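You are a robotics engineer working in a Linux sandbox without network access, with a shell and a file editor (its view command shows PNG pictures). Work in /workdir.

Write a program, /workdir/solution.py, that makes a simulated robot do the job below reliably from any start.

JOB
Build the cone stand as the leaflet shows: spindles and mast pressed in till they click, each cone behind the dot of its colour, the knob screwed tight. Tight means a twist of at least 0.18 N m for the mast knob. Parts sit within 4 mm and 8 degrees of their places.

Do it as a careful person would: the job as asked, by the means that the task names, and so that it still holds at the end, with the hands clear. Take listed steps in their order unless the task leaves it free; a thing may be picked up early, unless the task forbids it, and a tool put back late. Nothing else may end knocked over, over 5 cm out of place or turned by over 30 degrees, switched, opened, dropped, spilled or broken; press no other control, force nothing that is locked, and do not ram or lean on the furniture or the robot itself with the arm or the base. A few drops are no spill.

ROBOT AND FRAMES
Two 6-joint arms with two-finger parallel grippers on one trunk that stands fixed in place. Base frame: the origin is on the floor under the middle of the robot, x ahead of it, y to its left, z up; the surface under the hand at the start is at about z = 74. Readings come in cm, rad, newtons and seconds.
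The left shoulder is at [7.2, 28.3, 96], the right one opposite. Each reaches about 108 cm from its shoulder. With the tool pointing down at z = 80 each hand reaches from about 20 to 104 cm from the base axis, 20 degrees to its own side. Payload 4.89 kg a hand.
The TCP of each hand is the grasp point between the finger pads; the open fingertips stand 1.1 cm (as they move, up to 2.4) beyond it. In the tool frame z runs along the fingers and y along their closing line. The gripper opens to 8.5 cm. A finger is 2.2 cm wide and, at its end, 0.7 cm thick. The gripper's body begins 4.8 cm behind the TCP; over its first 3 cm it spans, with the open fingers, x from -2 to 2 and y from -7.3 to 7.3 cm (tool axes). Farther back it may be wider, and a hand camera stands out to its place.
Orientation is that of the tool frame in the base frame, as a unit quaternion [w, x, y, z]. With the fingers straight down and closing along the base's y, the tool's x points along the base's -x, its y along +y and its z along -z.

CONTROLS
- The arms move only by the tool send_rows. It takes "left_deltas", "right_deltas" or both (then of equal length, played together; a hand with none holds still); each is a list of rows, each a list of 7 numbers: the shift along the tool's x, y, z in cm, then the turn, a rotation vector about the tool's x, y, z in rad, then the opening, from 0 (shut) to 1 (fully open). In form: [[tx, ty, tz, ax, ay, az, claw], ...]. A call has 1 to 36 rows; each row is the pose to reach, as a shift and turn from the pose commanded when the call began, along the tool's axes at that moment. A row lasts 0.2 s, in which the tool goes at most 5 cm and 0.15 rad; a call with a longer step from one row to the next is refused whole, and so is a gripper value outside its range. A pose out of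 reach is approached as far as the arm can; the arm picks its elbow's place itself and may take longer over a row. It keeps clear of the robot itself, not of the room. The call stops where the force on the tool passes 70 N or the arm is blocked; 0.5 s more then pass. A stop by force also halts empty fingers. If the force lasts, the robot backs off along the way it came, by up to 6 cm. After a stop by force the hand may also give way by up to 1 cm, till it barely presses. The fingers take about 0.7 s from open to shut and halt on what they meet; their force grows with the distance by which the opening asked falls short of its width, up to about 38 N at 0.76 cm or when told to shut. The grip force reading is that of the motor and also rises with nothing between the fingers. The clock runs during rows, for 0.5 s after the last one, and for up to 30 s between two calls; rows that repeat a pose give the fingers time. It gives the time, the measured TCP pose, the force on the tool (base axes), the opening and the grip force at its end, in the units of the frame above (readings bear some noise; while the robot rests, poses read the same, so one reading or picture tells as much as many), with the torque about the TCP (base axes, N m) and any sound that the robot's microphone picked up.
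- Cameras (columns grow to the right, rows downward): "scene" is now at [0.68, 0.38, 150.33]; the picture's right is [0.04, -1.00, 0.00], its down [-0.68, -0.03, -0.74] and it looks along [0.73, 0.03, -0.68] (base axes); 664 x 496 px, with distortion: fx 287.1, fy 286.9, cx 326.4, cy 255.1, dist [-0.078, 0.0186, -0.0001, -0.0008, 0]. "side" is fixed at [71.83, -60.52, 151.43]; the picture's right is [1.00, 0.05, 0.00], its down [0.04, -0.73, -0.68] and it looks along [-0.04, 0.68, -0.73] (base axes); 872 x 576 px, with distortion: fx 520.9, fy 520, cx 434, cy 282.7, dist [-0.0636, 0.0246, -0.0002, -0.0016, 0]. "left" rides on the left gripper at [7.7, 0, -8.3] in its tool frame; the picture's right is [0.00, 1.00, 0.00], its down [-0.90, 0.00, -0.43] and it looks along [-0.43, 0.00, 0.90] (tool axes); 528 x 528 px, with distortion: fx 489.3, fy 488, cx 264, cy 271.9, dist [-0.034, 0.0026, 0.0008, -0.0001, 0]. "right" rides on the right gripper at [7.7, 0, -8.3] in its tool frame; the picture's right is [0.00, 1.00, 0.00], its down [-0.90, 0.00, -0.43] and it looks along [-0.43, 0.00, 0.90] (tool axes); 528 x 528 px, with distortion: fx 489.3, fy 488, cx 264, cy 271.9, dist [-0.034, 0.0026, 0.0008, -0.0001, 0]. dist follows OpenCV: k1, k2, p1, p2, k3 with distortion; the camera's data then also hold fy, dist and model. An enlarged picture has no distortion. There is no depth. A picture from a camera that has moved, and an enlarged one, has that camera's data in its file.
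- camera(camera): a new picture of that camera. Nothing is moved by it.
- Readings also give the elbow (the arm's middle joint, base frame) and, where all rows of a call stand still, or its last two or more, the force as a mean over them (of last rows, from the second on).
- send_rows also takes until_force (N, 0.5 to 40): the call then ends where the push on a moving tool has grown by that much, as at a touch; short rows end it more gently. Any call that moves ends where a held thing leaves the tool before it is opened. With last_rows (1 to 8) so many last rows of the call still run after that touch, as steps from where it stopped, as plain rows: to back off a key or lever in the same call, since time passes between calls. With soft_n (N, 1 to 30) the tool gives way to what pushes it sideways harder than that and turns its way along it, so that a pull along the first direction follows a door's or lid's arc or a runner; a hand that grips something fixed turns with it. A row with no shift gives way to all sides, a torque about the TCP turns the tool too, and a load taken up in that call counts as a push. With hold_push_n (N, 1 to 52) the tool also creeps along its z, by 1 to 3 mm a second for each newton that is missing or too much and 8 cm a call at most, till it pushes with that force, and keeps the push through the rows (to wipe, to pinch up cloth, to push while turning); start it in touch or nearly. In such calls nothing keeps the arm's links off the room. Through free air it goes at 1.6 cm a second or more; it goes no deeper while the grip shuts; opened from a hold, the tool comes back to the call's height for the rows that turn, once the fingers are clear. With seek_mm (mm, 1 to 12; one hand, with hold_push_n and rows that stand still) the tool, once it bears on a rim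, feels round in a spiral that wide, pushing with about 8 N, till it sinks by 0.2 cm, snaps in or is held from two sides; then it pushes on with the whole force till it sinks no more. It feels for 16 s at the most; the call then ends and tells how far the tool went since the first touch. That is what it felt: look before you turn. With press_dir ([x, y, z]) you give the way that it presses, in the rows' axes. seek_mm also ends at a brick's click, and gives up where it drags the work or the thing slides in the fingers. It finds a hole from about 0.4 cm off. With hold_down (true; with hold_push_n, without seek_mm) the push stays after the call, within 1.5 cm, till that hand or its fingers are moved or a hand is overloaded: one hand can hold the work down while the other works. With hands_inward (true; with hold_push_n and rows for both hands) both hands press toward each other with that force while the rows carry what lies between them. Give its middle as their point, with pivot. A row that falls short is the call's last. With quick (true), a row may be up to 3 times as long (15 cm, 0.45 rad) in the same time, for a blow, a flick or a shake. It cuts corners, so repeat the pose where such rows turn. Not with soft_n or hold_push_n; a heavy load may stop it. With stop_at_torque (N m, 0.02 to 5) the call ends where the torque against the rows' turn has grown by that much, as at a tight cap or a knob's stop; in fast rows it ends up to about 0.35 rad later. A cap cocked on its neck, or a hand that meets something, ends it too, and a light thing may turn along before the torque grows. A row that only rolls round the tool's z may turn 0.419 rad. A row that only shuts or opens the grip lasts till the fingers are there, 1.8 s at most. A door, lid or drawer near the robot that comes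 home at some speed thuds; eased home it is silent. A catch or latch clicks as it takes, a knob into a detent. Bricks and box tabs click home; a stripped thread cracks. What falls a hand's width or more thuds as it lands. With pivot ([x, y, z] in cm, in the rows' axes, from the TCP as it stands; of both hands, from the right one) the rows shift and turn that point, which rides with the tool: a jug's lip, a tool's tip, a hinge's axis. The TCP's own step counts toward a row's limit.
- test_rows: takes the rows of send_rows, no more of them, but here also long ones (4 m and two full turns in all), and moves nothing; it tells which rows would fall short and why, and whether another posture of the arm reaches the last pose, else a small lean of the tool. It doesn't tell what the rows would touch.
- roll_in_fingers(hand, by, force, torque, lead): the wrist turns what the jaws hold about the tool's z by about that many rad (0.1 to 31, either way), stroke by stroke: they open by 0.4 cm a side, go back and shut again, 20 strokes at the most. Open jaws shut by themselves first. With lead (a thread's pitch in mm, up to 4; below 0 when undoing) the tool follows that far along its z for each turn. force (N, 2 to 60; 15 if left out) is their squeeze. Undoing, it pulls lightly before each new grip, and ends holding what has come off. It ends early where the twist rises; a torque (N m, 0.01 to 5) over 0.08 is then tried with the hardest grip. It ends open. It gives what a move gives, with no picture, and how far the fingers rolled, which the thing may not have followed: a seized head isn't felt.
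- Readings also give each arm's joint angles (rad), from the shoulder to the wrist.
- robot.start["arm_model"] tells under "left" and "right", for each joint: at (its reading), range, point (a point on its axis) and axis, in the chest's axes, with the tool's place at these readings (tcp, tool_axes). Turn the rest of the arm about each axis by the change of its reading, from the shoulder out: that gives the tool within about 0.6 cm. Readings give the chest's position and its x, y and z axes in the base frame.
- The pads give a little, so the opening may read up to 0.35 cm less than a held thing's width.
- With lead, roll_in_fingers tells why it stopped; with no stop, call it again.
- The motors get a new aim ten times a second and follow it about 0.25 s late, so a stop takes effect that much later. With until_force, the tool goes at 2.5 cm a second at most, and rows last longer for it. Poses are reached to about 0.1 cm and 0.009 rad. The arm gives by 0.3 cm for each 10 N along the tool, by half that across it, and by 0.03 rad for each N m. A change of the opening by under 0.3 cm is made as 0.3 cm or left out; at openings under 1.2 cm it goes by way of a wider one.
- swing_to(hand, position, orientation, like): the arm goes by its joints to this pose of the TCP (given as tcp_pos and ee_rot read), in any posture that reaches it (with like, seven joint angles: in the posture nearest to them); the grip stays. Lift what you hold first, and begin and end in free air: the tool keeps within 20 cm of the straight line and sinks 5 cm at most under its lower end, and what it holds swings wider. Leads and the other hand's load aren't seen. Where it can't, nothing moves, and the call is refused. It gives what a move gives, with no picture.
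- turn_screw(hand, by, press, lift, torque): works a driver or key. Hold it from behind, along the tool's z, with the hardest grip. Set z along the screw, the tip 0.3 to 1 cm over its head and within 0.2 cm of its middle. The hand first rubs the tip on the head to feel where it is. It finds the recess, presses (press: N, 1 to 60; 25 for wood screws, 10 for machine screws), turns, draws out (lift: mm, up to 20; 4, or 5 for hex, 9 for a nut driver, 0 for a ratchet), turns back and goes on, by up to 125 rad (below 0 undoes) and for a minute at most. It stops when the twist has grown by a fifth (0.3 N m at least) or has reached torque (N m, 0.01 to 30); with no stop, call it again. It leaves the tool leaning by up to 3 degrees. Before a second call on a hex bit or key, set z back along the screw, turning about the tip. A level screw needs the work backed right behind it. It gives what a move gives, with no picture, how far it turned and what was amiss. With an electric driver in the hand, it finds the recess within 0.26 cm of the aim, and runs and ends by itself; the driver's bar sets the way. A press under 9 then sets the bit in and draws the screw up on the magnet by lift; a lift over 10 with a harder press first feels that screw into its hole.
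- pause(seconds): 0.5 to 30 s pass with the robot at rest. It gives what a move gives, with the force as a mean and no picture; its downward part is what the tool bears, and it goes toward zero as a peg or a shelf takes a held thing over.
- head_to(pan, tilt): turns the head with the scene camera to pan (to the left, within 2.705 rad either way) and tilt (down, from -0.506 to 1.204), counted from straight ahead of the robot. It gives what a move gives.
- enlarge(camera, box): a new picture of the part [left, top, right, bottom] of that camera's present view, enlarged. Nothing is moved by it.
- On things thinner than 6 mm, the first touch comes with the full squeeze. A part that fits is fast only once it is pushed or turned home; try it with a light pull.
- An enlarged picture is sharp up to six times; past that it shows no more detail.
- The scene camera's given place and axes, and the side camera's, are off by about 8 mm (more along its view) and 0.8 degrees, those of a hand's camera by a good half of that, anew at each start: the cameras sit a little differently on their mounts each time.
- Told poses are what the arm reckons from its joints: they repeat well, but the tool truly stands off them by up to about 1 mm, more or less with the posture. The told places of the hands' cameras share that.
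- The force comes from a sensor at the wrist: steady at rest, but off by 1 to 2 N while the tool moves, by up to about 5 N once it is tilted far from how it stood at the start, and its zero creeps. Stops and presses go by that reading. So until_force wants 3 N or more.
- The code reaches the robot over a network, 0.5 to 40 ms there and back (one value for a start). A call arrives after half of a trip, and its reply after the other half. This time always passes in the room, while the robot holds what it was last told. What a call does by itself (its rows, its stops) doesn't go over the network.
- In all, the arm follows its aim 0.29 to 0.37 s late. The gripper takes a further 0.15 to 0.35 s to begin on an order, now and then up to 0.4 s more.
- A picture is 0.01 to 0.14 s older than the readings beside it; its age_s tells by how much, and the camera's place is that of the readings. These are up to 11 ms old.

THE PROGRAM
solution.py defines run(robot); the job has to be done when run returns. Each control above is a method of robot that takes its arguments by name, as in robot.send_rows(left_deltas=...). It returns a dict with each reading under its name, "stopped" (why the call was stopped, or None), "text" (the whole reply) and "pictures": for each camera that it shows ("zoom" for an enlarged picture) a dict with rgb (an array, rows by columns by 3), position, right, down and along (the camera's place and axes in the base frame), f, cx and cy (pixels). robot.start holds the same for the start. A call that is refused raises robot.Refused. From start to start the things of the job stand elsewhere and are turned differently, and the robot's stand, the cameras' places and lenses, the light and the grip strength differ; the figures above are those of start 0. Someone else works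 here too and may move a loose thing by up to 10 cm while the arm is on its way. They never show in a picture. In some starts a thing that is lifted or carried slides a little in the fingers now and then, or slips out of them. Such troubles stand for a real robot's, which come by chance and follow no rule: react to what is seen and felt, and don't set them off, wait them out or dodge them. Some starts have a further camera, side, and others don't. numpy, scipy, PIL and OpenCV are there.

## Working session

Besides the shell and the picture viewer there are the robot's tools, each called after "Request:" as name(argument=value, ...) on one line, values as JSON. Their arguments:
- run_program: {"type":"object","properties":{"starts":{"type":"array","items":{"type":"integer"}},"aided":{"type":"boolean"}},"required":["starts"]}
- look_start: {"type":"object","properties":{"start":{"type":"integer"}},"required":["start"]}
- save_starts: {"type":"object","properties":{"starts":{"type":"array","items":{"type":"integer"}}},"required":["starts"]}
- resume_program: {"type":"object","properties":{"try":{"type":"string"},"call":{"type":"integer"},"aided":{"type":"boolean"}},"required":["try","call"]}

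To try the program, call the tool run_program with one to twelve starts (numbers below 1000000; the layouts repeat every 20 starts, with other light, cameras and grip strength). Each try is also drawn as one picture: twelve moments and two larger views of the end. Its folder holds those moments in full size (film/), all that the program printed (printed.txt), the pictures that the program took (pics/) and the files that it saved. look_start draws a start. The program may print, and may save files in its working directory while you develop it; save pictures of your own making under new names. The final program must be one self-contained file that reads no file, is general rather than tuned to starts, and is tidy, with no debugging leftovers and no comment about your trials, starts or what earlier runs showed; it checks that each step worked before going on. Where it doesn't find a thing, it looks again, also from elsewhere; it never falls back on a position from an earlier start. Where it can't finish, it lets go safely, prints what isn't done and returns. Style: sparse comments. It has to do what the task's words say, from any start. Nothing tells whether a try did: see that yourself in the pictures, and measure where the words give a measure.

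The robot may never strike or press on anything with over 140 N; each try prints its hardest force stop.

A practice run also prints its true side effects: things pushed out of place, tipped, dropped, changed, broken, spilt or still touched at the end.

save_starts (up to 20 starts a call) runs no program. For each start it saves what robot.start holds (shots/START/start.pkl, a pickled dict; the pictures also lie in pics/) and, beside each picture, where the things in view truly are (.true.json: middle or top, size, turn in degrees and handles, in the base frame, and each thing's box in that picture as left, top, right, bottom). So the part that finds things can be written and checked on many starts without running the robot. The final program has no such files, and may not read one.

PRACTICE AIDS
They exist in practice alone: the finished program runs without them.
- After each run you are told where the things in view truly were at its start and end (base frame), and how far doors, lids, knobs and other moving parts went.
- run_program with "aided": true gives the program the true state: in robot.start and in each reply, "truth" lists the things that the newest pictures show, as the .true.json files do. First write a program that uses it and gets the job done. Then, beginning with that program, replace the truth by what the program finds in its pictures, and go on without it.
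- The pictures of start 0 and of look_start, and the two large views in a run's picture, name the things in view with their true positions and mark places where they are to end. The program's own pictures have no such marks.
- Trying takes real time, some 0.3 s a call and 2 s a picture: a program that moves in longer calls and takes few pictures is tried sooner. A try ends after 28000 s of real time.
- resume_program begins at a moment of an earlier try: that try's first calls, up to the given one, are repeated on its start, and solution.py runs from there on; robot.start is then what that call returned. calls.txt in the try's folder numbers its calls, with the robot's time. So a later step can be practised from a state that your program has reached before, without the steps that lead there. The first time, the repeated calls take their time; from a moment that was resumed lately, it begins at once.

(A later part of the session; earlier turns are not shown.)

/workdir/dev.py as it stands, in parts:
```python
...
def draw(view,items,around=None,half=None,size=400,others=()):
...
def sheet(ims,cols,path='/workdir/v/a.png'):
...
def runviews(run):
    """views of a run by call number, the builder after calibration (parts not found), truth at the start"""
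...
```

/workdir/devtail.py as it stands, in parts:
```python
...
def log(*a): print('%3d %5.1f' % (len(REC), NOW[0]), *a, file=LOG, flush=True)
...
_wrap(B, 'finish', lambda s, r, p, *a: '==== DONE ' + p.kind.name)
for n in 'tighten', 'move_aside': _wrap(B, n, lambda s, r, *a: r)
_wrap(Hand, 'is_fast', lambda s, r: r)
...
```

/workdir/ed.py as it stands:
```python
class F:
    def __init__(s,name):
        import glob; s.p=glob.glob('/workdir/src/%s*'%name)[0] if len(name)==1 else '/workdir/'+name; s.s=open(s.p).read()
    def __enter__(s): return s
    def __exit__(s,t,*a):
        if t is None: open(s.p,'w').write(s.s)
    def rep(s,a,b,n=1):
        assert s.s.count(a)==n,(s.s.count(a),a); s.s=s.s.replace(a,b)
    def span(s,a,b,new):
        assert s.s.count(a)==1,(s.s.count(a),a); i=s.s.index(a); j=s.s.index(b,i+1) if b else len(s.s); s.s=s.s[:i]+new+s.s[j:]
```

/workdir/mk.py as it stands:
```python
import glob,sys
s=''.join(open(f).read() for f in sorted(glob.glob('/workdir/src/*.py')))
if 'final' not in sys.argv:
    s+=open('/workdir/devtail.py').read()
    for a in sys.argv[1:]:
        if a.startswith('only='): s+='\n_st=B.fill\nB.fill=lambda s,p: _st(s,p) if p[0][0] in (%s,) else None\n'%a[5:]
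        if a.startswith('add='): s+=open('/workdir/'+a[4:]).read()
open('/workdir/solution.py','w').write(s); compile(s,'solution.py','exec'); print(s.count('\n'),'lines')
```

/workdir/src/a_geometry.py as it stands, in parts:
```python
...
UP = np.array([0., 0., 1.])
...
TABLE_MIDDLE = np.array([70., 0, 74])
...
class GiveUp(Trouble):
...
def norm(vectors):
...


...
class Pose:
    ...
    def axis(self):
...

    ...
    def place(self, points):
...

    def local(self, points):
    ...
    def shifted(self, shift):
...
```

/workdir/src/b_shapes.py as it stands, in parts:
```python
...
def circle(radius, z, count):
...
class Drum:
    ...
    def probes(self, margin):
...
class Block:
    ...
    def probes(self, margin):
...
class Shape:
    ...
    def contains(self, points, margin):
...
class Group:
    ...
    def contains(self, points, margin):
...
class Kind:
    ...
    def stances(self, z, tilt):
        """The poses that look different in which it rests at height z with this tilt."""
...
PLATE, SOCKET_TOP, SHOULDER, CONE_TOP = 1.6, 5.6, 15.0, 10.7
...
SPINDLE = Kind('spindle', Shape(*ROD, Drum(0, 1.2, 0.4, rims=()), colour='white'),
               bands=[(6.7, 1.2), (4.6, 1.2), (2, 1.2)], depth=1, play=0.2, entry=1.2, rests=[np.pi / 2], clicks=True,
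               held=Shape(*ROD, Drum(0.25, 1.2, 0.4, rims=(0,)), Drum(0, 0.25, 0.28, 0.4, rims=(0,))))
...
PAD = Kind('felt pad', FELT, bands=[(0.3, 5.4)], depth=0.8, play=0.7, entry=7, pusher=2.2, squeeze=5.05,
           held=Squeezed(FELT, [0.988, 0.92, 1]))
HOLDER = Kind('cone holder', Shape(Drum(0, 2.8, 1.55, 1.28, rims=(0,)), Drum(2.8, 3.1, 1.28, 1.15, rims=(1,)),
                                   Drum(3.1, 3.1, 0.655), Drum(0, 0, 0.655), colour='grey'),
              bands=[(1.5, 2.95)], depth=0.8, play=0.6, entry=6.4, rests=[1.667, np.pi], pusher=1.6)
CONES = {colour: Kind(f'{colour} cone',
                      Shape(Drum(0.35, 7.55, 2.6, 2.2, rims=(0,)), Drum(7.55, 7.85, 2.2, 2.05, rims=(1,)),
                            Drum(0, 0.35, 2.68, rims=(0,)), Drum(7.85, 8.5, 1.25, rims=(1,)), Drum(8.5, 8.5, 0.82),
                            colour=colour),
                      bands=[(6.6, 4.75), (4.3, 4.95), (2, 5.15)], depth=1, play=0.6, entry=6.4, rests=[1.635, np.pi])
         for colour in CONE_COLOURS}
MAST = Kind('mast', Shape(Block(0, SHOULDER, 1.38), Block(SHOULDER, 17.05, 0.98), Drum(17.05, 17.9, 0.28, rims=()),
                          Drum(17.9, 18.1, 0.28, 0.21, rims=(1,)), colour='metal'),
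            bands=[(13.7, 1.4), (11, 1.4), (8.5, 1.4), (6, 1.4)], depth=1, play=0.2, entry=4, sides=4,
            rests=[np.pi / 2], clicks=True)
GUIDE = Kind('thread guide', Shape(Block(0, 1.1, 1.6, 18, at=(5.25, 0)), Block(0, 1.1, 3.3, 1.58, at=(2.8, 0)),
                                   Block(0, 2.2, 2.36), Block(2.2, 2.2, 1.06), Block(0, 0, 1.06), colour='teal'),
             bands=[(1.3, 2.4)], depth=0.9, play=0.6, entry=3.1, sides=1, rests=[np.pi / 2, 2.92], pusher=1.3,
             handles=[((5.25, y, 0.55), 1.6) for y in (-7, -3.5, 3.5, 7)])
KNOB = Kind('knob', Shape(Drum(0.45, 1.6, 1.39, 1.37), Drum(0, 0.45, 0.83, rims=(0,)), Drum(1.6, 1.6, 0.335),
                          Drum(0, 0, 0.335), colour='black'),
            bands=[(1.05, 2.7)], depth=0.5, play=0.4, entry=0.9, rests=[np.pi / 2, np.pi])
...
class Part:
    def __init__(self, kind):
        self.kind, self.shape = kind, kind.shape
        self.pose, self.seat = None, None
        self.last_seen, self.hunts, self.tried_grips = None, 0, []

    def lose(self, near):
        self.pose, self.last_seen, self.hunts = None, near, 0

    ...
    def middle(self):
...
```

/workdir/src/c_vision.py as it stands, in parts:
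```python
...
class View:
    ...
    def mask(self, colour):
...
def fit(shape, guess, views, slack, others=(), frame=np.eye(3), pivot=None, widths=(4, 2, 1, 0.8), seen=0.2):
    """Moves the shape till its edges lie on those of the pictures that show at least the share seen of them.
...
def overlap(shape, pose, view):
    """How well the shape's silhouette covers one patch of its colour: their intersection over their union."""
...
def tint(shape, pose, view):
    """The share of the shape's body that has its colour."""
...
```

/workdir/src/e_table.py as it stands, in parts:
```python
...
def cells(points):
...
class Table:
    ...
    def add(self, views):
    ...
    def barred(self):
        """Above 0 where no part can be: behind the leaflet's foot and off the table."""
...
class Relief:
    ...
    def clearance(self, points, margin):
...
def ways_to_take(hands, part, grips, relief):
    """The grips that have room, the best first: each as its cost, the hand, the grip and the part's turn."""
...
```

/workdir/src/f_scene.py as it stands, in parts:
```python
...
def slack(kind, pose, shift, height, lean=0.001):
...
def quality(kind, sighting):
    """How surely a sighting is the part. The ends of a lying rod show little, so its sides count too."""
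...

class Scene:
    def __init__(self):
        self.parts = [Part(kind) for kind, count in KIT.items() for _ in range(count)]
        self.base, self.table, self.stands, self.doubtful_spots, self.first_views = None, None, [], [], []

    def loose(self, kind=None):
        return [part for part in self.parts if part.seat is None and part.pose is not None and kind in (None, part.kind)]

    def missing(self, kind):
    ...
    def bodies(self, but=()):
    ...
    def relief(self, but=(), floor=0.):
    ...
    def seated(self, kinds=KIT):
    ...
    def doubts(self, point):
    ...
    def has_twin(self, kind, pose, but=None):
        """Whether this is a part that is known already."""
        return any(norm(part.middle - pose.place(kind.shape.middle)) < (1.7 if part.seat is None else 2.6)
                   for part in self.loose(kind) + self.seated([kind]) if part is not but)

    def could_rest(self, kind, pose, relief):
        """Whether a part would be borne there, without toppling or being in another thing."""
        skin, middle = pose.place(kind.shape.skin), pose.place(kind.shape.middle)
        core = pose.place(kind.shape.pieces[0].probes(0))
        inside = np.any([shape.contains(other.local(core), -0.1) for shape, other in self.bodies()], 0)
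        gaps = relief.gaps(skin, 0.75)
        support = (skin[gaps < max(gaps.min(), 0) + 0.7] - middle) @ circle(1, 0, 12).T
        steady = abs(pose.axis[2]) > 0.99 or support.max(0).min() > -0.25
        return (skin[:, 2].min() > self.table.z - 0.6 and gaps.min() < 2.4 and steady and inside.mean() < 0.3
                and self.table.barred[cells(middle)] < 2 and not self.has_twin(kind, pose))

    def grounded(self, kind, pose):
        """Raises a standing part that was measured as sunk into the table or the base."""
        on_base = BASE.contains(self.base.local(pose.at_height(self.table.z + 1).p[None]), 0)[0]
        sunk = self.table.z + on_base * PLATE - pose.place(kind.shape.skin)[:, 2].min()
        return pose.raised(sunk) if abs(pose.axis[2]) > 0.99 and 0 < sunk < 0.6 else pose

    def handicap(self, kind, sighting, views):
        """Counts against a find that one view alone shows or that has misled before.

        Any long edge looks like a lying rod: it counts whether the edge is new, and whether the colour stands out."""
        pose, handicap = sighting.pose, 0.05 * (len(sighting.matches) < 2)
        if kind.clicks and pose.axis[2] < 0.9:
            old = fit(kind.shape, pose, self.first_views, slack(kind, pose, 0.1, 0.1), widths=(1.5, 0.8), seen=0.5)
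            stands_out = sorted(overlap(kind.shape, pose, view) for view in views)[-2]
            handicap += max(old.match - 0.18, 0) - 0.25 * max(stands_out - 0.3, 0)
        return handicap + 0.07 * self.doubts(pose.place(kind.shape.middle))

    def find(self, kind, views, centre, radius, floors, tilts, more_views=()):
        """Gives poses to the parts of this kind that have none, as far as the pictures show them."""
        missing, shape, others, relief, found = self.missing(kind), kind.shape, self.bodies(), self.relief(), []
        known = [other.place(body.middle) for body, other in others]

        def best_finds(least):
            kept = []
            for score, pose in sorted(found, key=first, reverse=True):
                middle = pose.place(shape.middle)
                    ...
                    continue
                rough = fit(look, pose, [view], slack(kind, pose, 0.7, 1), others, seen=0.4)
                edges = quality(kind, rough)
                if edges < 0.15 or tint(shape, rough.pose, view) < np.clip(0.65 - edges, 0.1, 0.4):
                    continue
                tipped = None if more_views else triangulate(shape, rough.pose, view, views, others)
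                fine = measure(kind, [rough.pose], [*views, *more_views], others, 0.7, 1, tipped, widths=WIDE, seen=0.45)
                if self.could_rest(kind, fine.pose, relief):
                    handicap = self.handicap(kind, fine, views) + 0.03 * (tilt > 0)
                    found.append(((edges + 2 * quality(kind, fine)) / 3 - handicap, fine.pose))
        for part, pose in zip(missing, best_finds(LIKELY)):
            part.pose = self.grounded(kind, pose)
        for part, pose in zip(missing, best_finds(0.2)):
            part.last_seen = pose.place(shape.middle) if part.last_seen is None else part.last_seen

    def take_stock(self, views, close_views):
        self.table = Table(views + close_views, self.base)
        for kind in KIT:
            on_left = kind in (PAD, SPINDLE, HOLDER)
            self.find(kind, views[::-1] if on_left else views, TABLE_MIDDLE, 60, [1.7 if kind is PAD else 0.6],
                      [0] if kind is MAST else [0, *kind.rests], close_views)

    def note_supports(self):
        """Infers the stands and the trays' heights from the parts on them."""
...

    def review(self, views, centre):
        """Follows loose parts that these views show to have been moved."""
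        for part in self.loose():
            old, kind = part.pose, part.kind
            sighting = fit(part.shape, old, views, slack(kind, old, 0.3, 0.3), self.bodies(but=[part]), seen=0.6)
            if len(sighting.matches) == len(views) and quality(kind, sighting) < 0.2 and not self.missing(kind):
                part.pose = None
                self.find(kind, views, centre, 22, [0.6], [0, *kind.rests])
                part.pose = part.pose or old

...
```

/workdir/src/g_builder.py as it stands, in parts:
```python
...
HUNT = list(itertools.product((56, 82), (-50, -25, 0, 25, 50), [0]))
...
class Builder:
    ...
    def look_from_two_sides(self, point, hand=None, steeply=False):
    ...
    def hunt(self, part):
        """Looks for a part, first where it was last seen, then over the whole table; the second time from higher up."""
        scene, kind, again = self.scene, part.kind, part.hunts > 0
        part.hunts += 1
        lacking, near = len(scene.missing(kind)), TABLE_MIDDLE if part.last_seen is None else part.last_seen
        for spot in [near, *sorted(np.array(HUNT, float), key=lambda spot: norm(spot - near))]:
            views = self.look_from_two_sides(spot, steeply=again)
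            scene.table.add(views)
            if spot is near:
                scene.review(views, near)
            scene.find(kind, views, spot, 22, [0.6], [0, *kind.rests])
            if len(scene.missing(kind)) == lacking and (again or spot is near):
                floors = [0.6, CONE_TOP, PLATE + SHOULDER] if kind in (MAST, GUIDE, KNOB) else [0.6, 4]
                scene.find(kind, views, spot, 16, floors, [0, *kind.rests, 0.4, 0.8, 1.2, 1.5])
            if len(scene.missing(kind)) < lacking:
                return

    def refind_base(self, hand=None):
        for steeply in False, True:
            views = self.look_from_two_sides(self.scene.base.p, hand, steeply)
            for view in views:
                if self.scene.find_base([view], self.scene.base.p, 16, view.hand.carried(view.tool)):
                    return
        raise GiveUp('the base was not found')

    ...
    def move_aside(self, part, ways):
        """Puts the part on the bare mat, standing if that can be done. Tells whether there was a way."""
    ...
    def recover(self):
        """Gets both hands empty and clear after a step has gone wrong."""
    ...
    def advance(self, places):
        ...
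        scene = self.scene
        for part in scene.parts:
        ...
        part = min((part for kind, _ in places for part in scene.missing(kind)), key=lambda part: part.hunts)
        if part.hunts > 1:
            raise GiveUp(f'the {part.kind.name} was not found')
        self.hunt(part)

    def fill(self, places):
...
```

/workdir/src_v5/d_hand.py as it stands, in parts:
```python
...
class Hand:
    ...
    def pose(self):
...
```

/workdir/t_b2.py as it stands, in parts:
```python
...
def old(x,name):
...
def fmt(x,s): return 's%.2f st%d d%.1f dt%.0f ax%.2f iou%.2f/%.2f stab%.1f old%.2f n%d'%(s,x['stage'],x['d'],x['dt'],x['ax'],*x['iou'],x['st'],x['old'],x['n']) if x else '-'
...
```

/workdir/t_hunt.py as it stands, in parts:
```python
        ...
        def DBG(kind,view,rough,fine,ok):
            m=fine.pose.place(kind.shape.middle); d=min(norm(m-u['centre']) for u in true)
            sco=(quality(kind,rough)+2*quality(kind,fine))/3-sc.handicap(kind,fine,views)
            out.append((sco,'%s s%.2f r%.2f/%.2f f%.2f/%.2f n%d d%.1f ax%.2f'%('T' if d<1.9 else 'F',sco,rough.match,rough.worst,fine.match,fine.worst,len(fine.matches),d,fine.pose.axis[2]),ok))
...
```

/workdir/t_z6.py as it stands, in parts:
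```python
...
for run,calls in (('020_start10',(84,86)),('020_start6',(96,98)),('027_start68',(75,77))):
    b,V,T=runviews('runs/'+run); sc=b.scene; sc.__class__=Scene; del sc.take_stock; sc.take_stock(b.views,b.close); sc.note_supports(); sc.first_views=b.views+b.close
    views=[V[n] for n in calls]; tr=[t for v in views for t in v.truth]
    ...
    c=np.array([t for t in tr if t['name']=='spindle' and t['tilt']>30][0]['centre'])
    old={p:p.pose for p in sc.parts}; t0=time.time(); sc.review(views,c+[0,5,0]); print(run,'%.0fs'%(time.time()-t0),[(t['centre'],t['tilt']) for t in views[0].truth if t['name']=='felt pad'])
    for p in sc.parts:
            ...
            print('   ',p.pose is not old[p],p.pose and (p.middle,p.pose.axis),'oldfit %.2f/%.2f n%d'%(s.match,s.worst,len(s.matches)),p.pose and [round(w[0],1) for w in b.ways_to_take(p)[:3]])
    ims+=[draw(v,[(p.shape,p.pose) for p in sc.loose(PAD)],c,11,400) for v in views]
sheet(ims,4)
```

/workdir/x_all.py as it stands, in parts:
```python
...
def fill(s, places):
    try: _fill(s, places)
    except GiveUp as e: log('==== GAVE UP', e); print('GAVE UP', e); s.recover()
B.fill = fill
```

View /workdir/v/a.png

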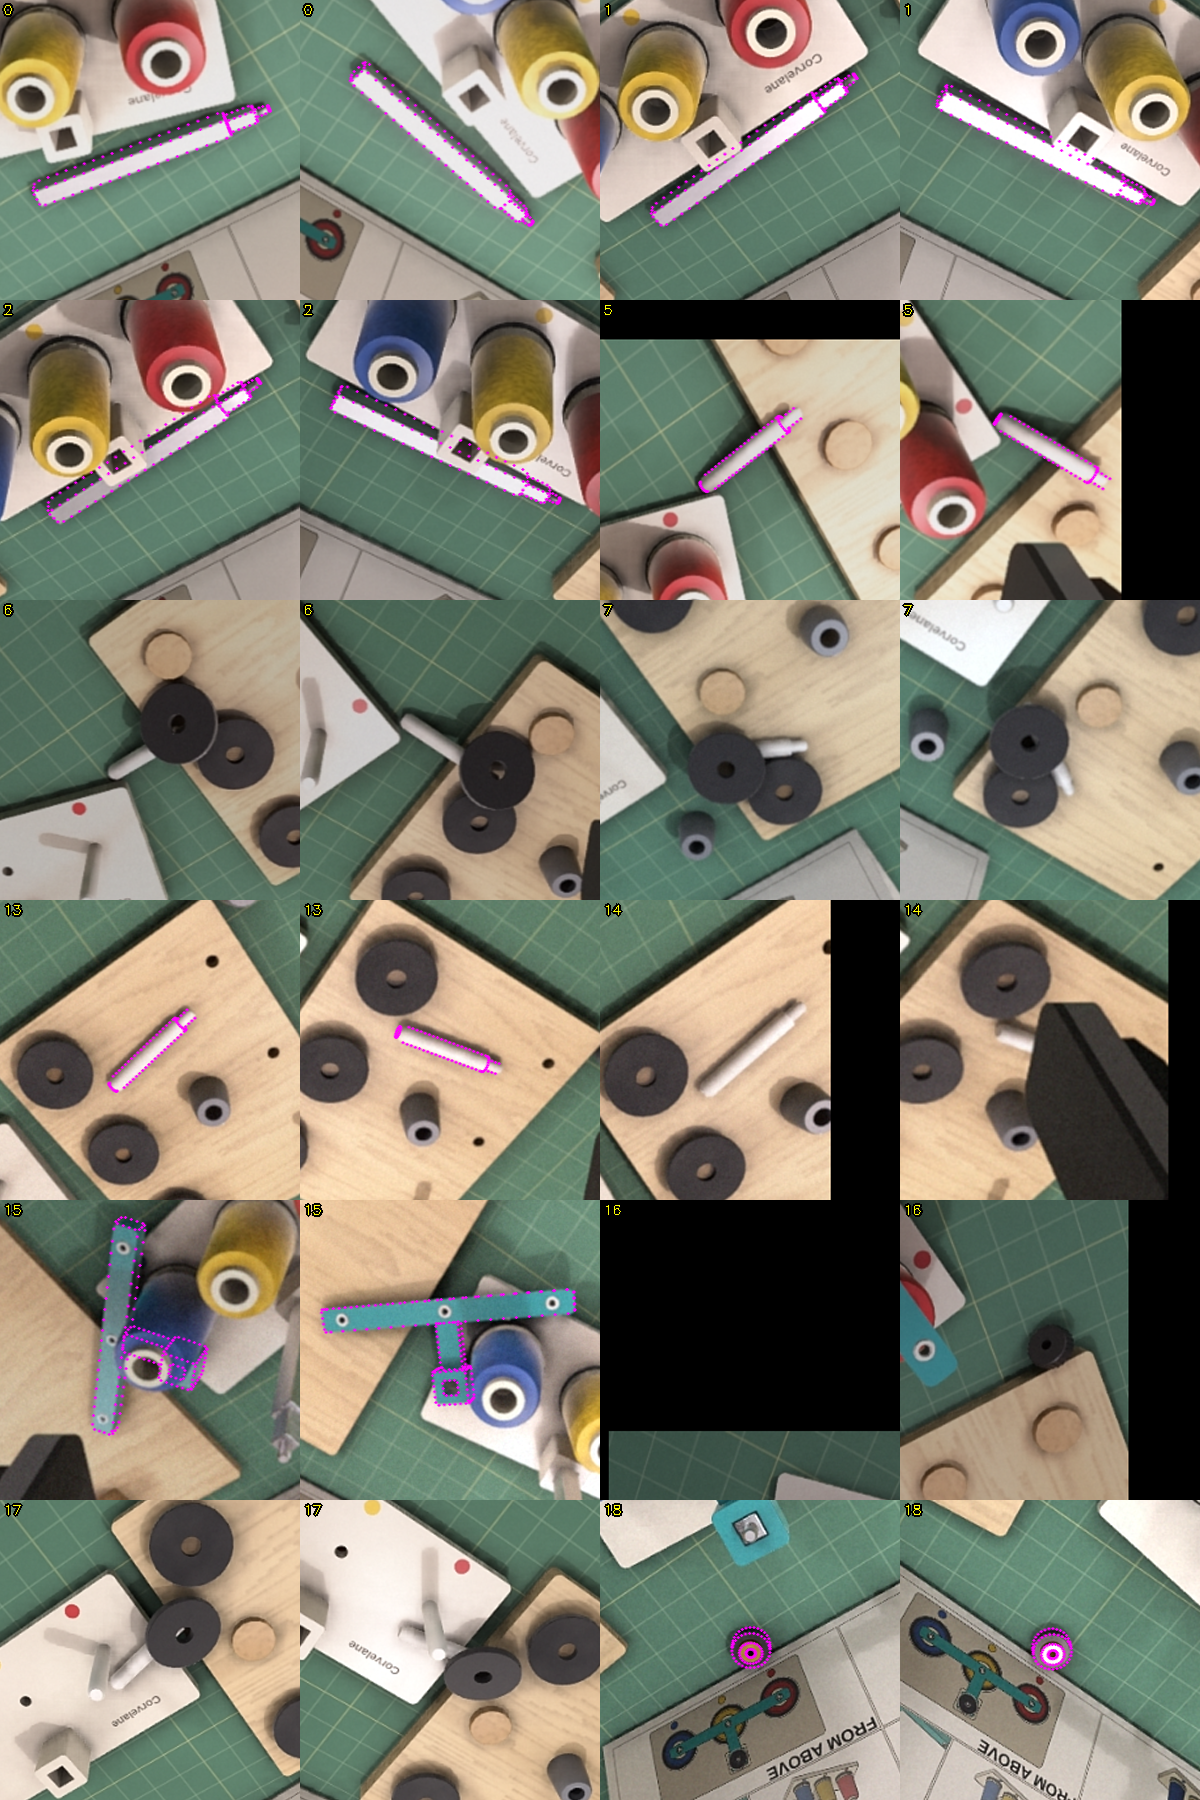

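```bash
cd /workdir && sed -i 's/ sc.__class__=Scene; del sc.take_stock;//' t_z6.py && sed -i 's/c,11,400)/c,11,260)/; s/sheet(ims,4)/sheet(ims,6)/' t_z6.py && OMP_NUM_THREADS=1 python3 t_z6.py
```

```text
020_start10 0s [([59.6, 19.5, 77.5], 147), ([64.0, 21.4, 76.8], 0), ([72.5, 21.5, 76.8], 0)]
    False (array([72.468, 21.463, 76.861]), array([0., 0., 1.])) oldfit 0.61/0.56 n2 [np.float64(2.6), np.float64(3.4), np.float64(3.4)]
    False (array([55.435, 21.469, 76.81 ]), array([0., 0., 1.])) oldfit 0.08/0.03 n2 [np.float64(2.5), np.float64(2.7), np.float64(3.3)]
    False (array([63.952, 21.464, 76.839]), array([0., 0., 1.])) oldfit 0.51/0.43 n2 [np.float64(2.6), np.float64(2.8), np.float64(3.3)]
020_start6 0s [([71.5, 15.2, 76.8], 0), ([84.6, 12.3, 77.3], 177), ([88.9, 14.8, 76.8], 0)]
    False (array([88.389, 14.871, 76.946]), array([0., 0., 1.])) oldfit 0.60/0.55 n2 [np.float64(2.9), np.float64(3.6), np.float64(3.8)]
    False (array([71.439, 15.177, 76.87 ]), array([0., 0., 1.])) oldfit 0.57/0.51 n2 [np.float64(2.6), np.float64(2.8), np.float64(3.4)]
    True (array([84.678, 12.332, 77.104]), array([-0.,  0.,  1.])) oldfit 0.12/0.07 n2 [np.float64(3.6), np.float64(4.3), np.float64(4.3)]
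027_start68 0s [([57.4, 11.0, 76.8], 0), ([62.3, 7.2, 76.9], 160), ([74.4, 10.9, 76.8], 0)]
    True (array([62.196,  7.26 , 76.876]), array([0.317, 0.18 , 0.931])) oldfit 0.15/0.07 n2 [np.float64(6.6), np.float64(6.7), np.float64(6.7)]
    False (array([74.264, 10.918, 76.844]), array([0.001, 0.   , 1.   ])) oldfit 0.68/0.62 n2 [np.float64(2.7), np.float64(2.8), np.float64(3.4)]
    False (array([57.291, 11.099, 76.787]), array([0., 0., 1.])) oldfit 0.67/0.60 n2 [np.float64(2.5), np.float64(2.8), np.float64(3.3)]
```

```bash
cd /workdir && python3 - <<'E'
from ed import F
with F('f') as f:
    f.rep('''    def take_stock(self''','''    def look_for(self, kind, views, centre, thoroughly=True):
        """Looks for parts that rest on the table, else for ones that lean or lie higher. Tells whether it found any."""
        lacking = len(self.missing(kind))
        self.find(kind, views, centre, 22, [0.6], [0, *kind.rests])
        if thoroughly and len(self.missing(kind)) == lacking:
            floors = [0.6, CONE_TOP, PLATE + SHOULDER] if kind in (MAST, GUIDE, KNOB) else [0.6, 4]
            self.find(kind, views, centre, 16, floors, [0, *kind.rests, 0.4, 0.8, 1.2, 1.5])
        return len(self.missing(kind)) < lacking

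    def take_stock(self''')
    f.rep("def review(self, views, centre):","def review(self, views):")
    f.rep('''                self.find(kind, views, centre, 22, [0.6], [0, *kind.rests])
                part.pose = part.pose or old''','''                part.disturbed = self.look_for(kind, views, old.p)
                part.pose = part.pose or old''')
with F('g') as f:
    f.span('''        scene, kind, again = self.scene, part.kind''','''    def refind_base''','''        scene, again, near = self.scene, part.hunts > 0, TABLE_MIDDLE if part.last_seen is None else part.last_seen
        part.hunts += 1
        for spot in [near, *sorted(np.array(HUNT, float), key=lambda spot: norm(spot - near))]:
            views = self.look_from_two_sides(spot, steeply=again)
            scene.table.add(views)
            if spot is near:
                scene.review(views)
            if scene.look_for(part.kind, views, spot, thoroughly=again or spot is near):
                return

    def uncover(self, part):
        """Clears away a part that has been knocked out of place and may hide this one. Tells whether there was any."""
        for other in self.scene.loose():
            spot = other.middle
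            if other.disturbed and self.move_aside(other, self.ways_to_take(other)):
                part.lose(spot)
                return True
        return False

''')
    f.rep('''        if part.hunts > 1:
            raise GiveUp(f'the {part.kind.name} was not found')
        self.hunt(part)
''','''        if not self.uncover(part) and part.hunts > 1:
            raise GiveUp(f'the {part.kind.name} was not found')
        self.hunt(part)
''')
with F('b') as f:
    f.rep("self.last_seen, self.hunts, self.tried_grips = None, 0, []","self.last_seen, self.hunts, self.disturbed, self.tried_grips = None, 0, False, []")
    f.rep("self.pose, self.last_seen, self.hunts = None, near, 0","self.pose, self.last_seen, self.hunts, self.disturbed = None, near, 0, False")
with F('t_z6.py') as f: f.rep("sc.review(views,c+[0,5,0])","sc.review(views)")
with F('devtail.py') as f: f.rep("for n in 'tighten', 'move_aside':","for n in 'tighten', 'move_aside', 'uncover':")
E
OMP_NUM_THREADS=1 python3 t_z6.py
```

```text
020_start10 18s [([59.6, 19.5, 77.5], 147), ([64.0, 21.4, 76.8], 0), ([72.5, 21.5, 76.8], 0)]
    False (array([72.468, 21.463, 76.861]), array([0., 0., 1.])) oldfit 0.00/0.00 n0 [np.float64(9.7), np.float64(11.1), np.float64(11.2)]
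    True (array([71.013, 20.37 , 78.217]), array([ 0.655,  0.569, -0.498])) oldfit 0.08/0.03 n2 [np.float64(3.9), np.float64(4.2), np.float64(4.5)]
    False (array([63.952, 21.464, 76.839]), array([0., 0., 1.])) oldfit 0.51/0.43 n2 [np.float64(2.6), np.float64(2.8), np.float64(3.3)]
020_start6 0s [([71.5, 15.2, 76.8], 0), ([84.6, 12.3, 77.3], 177), ([88.9, 14.8, 76.8], 0)]
    False (array([88.389, 14.871, 76.946]), array([0., 0., 1.])) oldfit 0.60/0.55 n2 [np.float64(2.9), np.float64(3.6), np.float64(3.8)]
    False (array([71.439, 15.177, 76.87 ]), array([0., 0., 1.])) oldfit 0.57/0.51 n2 [np.float64(2.6), np.float64(2.8), np.float64(3.4)]
    True (array([84.678, 12.332, 77.104]), array([-0.,  0.,  1.])) oldfit 0.12/0.07 n2 [np.float64(3.6), np.float64(4.3), np.float64(4.3)]
027_start68 0s [([57.4, 11.0, 76.8], 0), ([62.3, 7.2, 76.9], 160), ([74.4, 10.9, 76.8], 0)]
    True (array([62.196,  7.26 , 76.875]), array([0.317, 0.18 , 0.931])) oldfit 0.15/0.07 n2 [np.float64(6.6), np.float64(6.6), np.float64(6.7)]
    False (array([74.264, 10.918, 76.844]), array([0.001, 0.   , 1.   ])) oldfit 0.68/0.62 n2 [np.float64(2.7), np.float64(2.8), np.float64(3.4)]
    False (array([57.291, 11.099, 76.787]), array([0., 0., 1.])) oldfit 0.67/0.60 n2 [np.float64(2.5), np.float64(2.8), np.float64(3.3)]
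```

```bash
cd /workdir && cat > t_z7.py <<'E'
from t_hunt import *
import dev
run,calls='020_start10',(84,86)
b,V,T=runviews('runs/'+run); sc=b.scene; dev.DBG=lambda *a:None; sc.take_stock(b.views,b.close); sc.note_supports(); sc.first_views=b.views+b.close
views=[V[n] for n in calls]; c=np.array([59.6,19.5,77.5]); p=min(sc.loose(PAD),key=lambda p:p.middle[0]); old=p.pose; p.pose=None; out=[]
def DBG(k,view,rough,fine,ok):
    m=fine.pose.place(k.shape.middle); sco=(quality(k,rough)+2*quality(k,fine))/3-sc.handicap(k,fine,views)
    out.append((sco,'s%.2f r%.2f/%.2f f%.2f/%.2f n%d d%.1f ax%s iou%s ok%d'%(sco,rough.match,rough.worst,fine.match,fine.worst,len(fine.matches),norm(m-c),fine.pose.axis,np.array([overlap(k.shape,fine.pose,v) for v in views]).round(2),ok),fine.pose,norm(m-c)))
dev.DBG=DBG; sc.look_for(PAD,views,old.p); out.sort(key=lambda o:-o[0])
for o in out[:5]+[o for o in out if o[3]<2][:5]: print(o[1])
s=max((fit(PAD.shape,st.shifted(c-st.place(PAD.shape.middle)),views,slack(PAD,st,.2,.2,.1),sc.bodies()) for st in PAD.stances(74,np.radians(33))),key=lambda s:s.match); print(s.match,s.worst,s.matches,s.pose.axis,[tint(PAD.shape,s.pose,v) for v in views],sc.could_rest(PAD,s.pose,sc.relief()))
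ims=[draw(v,[(PAD.shape,s.pose)],c,7,300) for v in views]+[draw(v,[(PAD.shape,out[0][2])],out[0][2].p,7,300) for v in views]
for v in views: v.raw=np.uint8(np.dstack([v.mask('black')*255]*3)); ims.append(draw(v,[],c,7,300))
sheet(ims,6)
E
OMP_NUM_THREADS=1 python3 t_z7.py
```

```text
s0.46 r0.48/0.46 f0.51/0.46 n2 d0.2 ax[-0.517 -0.129  0.846] iou[0.53 0.55] ok0
s0.45 r0.50/0.43 f0.52/0.47 n2 d0.2 ax[-0.514 -0.139  0.847] iou[0.53 0.56] ok0
s0.45 r0.48/0.43 f0.51/0.46 n2 d0.2 ax[-0.517 -0.13   0.846] iou[0.53 0.56] ok0
s0.45 r0.49/0.45 f0.51/0.45 n2 d0.2 ax[-0.521 -0.124  0.845] iou[0.53 0.56] ok0
s0.44 r0.44/0.39 f0.52/0.47 n2 d0.2 ax[-0.512 -0.134  0.848] iou[0.52 0.55] ok0
s0.46 r0.48/0.46 f0.51/0.46 n2 d0.2 ax[-0.517 -0.129  0.846] iou[0.53 0.55] ok0
s0.45 r0.50/0.43 f0.52/0.47 n2 d0.2 ax[-0.514 -0.139  0.847] iou[0.53 0.56] ok0
s0.45 r0.48/0.43 f0.51/0.46 n2 d0.2 ax[-0.517 -0.13   0.846] iou[0.53 0.56] ok0
s0.45 r0.49/0.45 f0.51/0.45 n2 d0.2 ax[-0.521 -0.124  0.845] iou[0.53 0.56] ok0
s0.44 r0.44/0.39 f0.52/0.47 n2 d0.2 ax[-0.512 -0.134  0.848] iou[0.52 0.55] ok0
0.5142466763169323 0.45984384421050245 [np.float64(0.5522296089667789), np.float64(0.47626374366708585)] [-0.52  -0.132  0.844] [np.float32(1.0), np.float32(1.0)] False
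```

```bash
cd /workdir && python3 - <<'E'
from ed import F
with F('f') as f:
    f.span('''        """Whether a part would be borne there''','''    def grounded''','''        """Whether a part would be borne there, without being in another thing."""
        skin, core = pose.place(kind.shape.skin), pose.place(kind.shape.pieces[0].probes(0))
        inside = np.any([shape.contains(other.local(core), -0.1) for shape, other in self.bodies()], 0)
        return (skin[:, 2].min() > self.table.z - 0.6 and relief.clearance(skin, 0.75) < 2.4 and inside.mean() < 0.3
                and self.table.barred[cells(pose.place(kind.shape.middle))] < 2 and not self.has_twin(kind, pose))

''')
    f.span('''    def handicap(self''','''        if kind.clicks and pose.axis[2] < 0.9:''','''    def handicap(self, kind, sighting, views, relief):
        """Counts against a find that one view alone shows, that would topple, or that has misled before.

        Any long edge looks like a lying rod: it counts whether the edge is new, and whether the colour stands out."""
        pose = sighting.pose
        handicap = 0.05 * (len(sighting.matches) < 2) + 0.14 * topples(kind.shape, pose, relief)
''')
    f.rep('''class Scene:''','''def topples(shape, pose, relief):
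    skin = pose.place(shape.skin)
    gaps = relief.gaps(skin, 0.75)
    support = skin[gaps < max(gaps.min(), 0) + 0.7] - pose.place(shape.middle)
    return abs(pose.axis[2]) < 0.99 and (support @ circle(1, 0, 12).T).max(0).min() < -0.25


class Scene:''')
    f.rep("self.handicap(kind, fine, views) +","self.handicap(kind, fine, views, relief) +")
    f.span('''        return any(norm(part.middle - pose.place(kind.shape.middle)) < (1.7''','''    def could_rest''','''        middle, apart = pose.place(kind.shape.middle), max(1.7, kind.width / 2)
        return any(norm(part.middle - middle) < (apart if part.seat is None else 2.6)
                   for part in self.loose(kind) + self.seated([kind]) if part is not but)

''')
for n,a in (('t_hunt.py',"sc.handicap(kind,fine,views)"),('t_z7.py',"sc.handicap(k,fine,views)")):
    with F(n) as f: f.rep(a,a[:-1]+',sc.relief())')
E
OMP_NUM_THREADS=1 python3 t_z6.py
```

```text
020_start10 19s [([59.6, 19.5, 77.5], 147), ([64.0, 21.4, 76.8], 0), ([72.5, 21.5, 76.8], 0)]
    False (array([72.468, 21.463, 76.861]), array([0., 0., 1.])) oldfit 0.61/0.56 n2 [np.float64(2.6), np.float64(3.4), np.float64(3.4)]
    False (array([55.435, 21.469, 76.81 ]), array([0., 0., 1.])) oldfit 0.08/0.03 n2 [np.float64(2.5), np.float64(2.7), np.float64(3.3)]
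    False (array([63.952, 21.464, 76.839]), array([0., 0., 1.])) oldfit 0.51/0.43 n2 [np.float64(2.6), np.float64(2.8), np.float64(3.3)]
020_start6 0s [([71.5, 15.2, 76.8], 0), ([84.6, 12.3, 77.3], 177), ([88.9, 14.8, 76.8], 0)]
    False (array([88.389, 14.871, 76.946]), array([0., 0., 1.])) oldfit 0.60/0.55 n2 [np.float64(2.9), np.float64(3.6), np.float64(3.8)]
    False (array([71.439, 15.177, 76.87 ]), array([0., 0., 1.])) oldfit 0.57/0.51 n2 [np.float64(2.6), np.float64(2.8), np.float64(3.4)]
    True (array([84.678, 12.332, 77.104]), array([-0.,  0.,  1.])) oldfit 0.12/0.07 n2 [np.float64(3.6), np.float64(4.3), np.float64(4.3)]
027_start68 0s [([57.4, 11.0, 76.8], 0), ([62.3, 7.2, 76.9], 160), ([74.4, 10.9, 76.8], 0)]
    True (array([62.196,  7.26 , 76.875]), array([0.317, 0.18 , 0.931])) oldfit 0.15/0.07 n2 [np.float64(6.6), np.float64(6.6), np.float64(6.7)]
    False (array([74.264, 10.918, 76.844]), array([0.001, 0.   , 1.   ])) oldfit 0.68/0.62 n2 [np.float64(2.7), np.float64(2.8), np.float64(3.4)]
    False (array([57.291, 11.099, 76.787]), array([0., 0., 1.])) oldfit 0.67/0.60 n2 [np.float64(2.5), np.float64(2.8), np.float64(3.3)]
```

```bash
cd /workdir && OMP_NUM_THREADS=1 python3 t_z7.py | cut -c1-150; cat > t_b3.py <<'E'
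from t_b2 import *
for run,calls,name,true,C in R:
    C=[x for x in C if x['ok'] and x['st']<-.25 and abs(x['ax'])<.99]
    Fa=max(C,key=lambda x:old(x,name),default=None)
    if Fa and old(Fa,name)>.27: print(run,calls,name,fmt(Fa,old(Fa,name)))
E
python3 t_b3.py
```

```text
s0.36 r0.51/0.42 f0.48/0.33 n2 d12.4 ax[-0.473 -0.269  0.839] iou[0.66 0.71] ok0
s0.34 r0.36/0.31 f0.51/0.36 n2 d12.5 ax[-0.45  -0.214  0.867] iou[0.67 0.72] ok0
s0.34 r0.37/0.34 f0.39/0.34 n2 d11.5 ax[ 0.655  0.569 -0.498] iou[0.41 0.68] ok0
s0.33 r0.51/0.40 f0.41/0.30 n2 d12.5 ax[-0.389 -0.     0.921] iou[0.64 0.69] ok0
s0.33 r0.34/0.32 f0.48/0.34 n2 d12.4 ax[-0.459 -0.283  0.842] iou[0.66 0.72] ok0
s0.32 r0.48/0.46 f0.51/0.46 n2 d0.2 ax[-0.517 -0.129  0.846] iou[0.53 0.55] ok1
s0.31 r0.50/0.43 f0.52/0.47 n2 d0.2 ax[-0.514 -0.139  0.847] iou[0.53 0.56] ok1
s0.31 r0.48/0.43 f0.51/0.46 n2 d0.2 ax[-0.517 -0.13   0.846] iou[0.53 0.56] ok1
s0.31 r0.49/0.45 f0.51/0.45 n2 d0.2 ax[-0.521 -0.124  0.845] iou[0.53 0.56] ok1
s0.30 r0.44/0.39 f0.52/0.47 n2 d0.2 ax[-0.512 -0.134  0.848] iou[0.52 0.55] ok1
0.5142466763169323 0.45984384421050245 [np.float64(0.5522296089667789), np.float64(0.47626374366708585)] [-0.52  -0.132  0.844] [np.float32(1.0), np.f
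020_start10 (84, 86) spindle s0.37 st1 d20.5 dt0 ax0.92 iou0.01/0.02 stab-0.8 old0.11 n1
020_start10 (84, 86) felt pad s0.38 st0 d0.2 dt115 ax0.85 iou0.53/0.55 stab-1.0 old0.07 n2
020_start10 (94, 96) spindle s0.31 st1 d1.8 dt64 ax0.70 iou0.82/0.01 stab-1.2 old0.17 n1
020_start10 (312, 314) felt pad s0.33 st1 d20.1 dt0 ax0.07 iou0.00/0.03 stab-1.1 old0.30 n2
020_start10 (515, 517) mast s0.37 st1 d20.6 dt0 ax0.92 iou0.06/0.02 stab-3.7 old0.05 n1
020_start10 (523, 525) mast s0.28 st1 d1.5 dt7 ax0.12 iou0.84/0.85 stab-2.5 old0.13 n2
020_start6 (96, 98) felt pad s0.32 st1 d0.2 dt168 ax0.99 iou0.53/0.57 stab-1.1 old0.12 n2
020_start6 (199, 201) felt pad s0.35 st1 d15.0 dt0 ax-0.00 iou0.58/0.01 stab-1.6 old0.06 n1
020_start6 (436, 438) mast s0.36 st1 d26.3 dt0 ax0.92 iou0.06/0.05 stab-1.8 old0.07 n1
020_start6 (449, 451) mast s0.29 st1 d14.5 dt0 ax0.18 iou0.07/0.05 stab-6.9 old0.18 n2
027_start68 (85, 87) spindle s0.42 st1 d20.5 dt0 ax0.92 iou0.00/0.01 stab-0.9 old0.20 n1
027_start73 (92, 94) spindle s0.38 st1 d22.8 dt0 ax0.92 iou0.02/0.02 stab-0.9 old0.09 n1
027_start73 (101, 103) spindle s0.34 st1 d26.6 dt0 ax0.92 iou0.03/0.01 stab-0.9 old0.16 n1
027_start73 (109, 111) spindle s0.31 st1 d35.1 dt0 ax0.92 iou0.00/0.02 stab-0.9 old0.07 n2
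027_start73 (499, 501) mast s0.30 st1 d20.3 dt0 ax0.00 iou0.08/0.05 stab-8.5 old0.15 n1
```

```bash
cd /workdir && python3 - <<'E'
from ed import F
with F('f') as f:
    f.span('''    def handicap(self''','''    def find(self''','''    def handicap(self, kind, sighting, views, relief):
        """Counts against a find that one view alone shows, that has misled before, or that would topple.

        Any long edge looks like a lying rod: it counts whether the edge is new, and whether the colour stands out."""
        shape, pose = kind.shape, sighting.pose
        handicap = 0.05 * (len(sighting.matches) < 2) + 0.07 * self.doubts(pose.place(shape.middle))
        if abs(pose.axis[2]) < 0.99:
            stands_out = sorted(overlap(shape, pose, view) for view in views)[-2]
            handicap += 0.14 * (stands_out < 0.4 and topples(shape, pose, relief))
            if kind.clicks and pose.axis[2] < 0.9:
                old = fit(shape, pose, self.first_views, slack(kind, pose, 0.1, 0.1), widths=(1.5, 0.8), seen=0.5)
                handicap += max(old.match - 0.18, 0) - 0.25 * max(stands_out - 0.3, 0)
        return handicap

''')
    f.rep("return abs(pose.axis[2]) < 0.99 and (support","return (support")
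E
OMP_NUM_THREADS=1 python3 t_z6.py | head -4
cat > x_cfg.py <<'E'
CAP = 2600
SEED = 1
E
python3 - <<'E'
from ed import F
with F('x_drop.py') as f:
    f.rep("    except GiveUp as e: log('==== GAVE UP', e); print('GAVE UP', e); s.recover()","    except GiveUp as e:\n        log('==== GAVE UP', e); print('GAVE UP', e); s.recover()\n        if places[0][0] is not CONES['red'] and len(places) == 3 and places[0][0] in (SPINDLE, PAD, HOLDER): raise")
E
cat x_cfg.py x_drop.py > x_all.py; python3 mk.py add=x_all.py; awk 'length>121' src/*.py | cut -c1-140
```

```text
020_start10 0s [([59.6, 19.5, 77.5], 147), ([64.0, 21.4, 76.8], 0), ([72.5, 21.5, 76.8], 0)]
    False (array([72.468, 21.463, 76.861]), array([0., 0., 1.])) oldfit 0.61/0.56 n2 [np.float64(2.6), np.float64(3.4), np.float64(3.4)]
    True (array([59.51 , 19.406, 77.397]), array([-0.505, -0.132,  0.853])) oldfit 0.08/0.03 n2 [np.float64(3.3), np.float64(3.5), np.float64(3.6)]
    False (array([63.952, 21.464, 76.839]), array([0., 0., 1.])) oldfit 0.65/0.56 n2 [np.float64(2.6), np.float64(2.8), np.float64(3.4)]
1852 lines
            tried = sum(norm(tool.p - old.p) < 1.5 and abs(tool.R[:, 1] @ old.R[:, 1]) > 0.85 for old in part.tried_grips)
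            stances, look = kind.stances(self.table.z + floor, tilt), MAST_IN_STAND if (kind, tilt) == (MAST, 0) else shape
```

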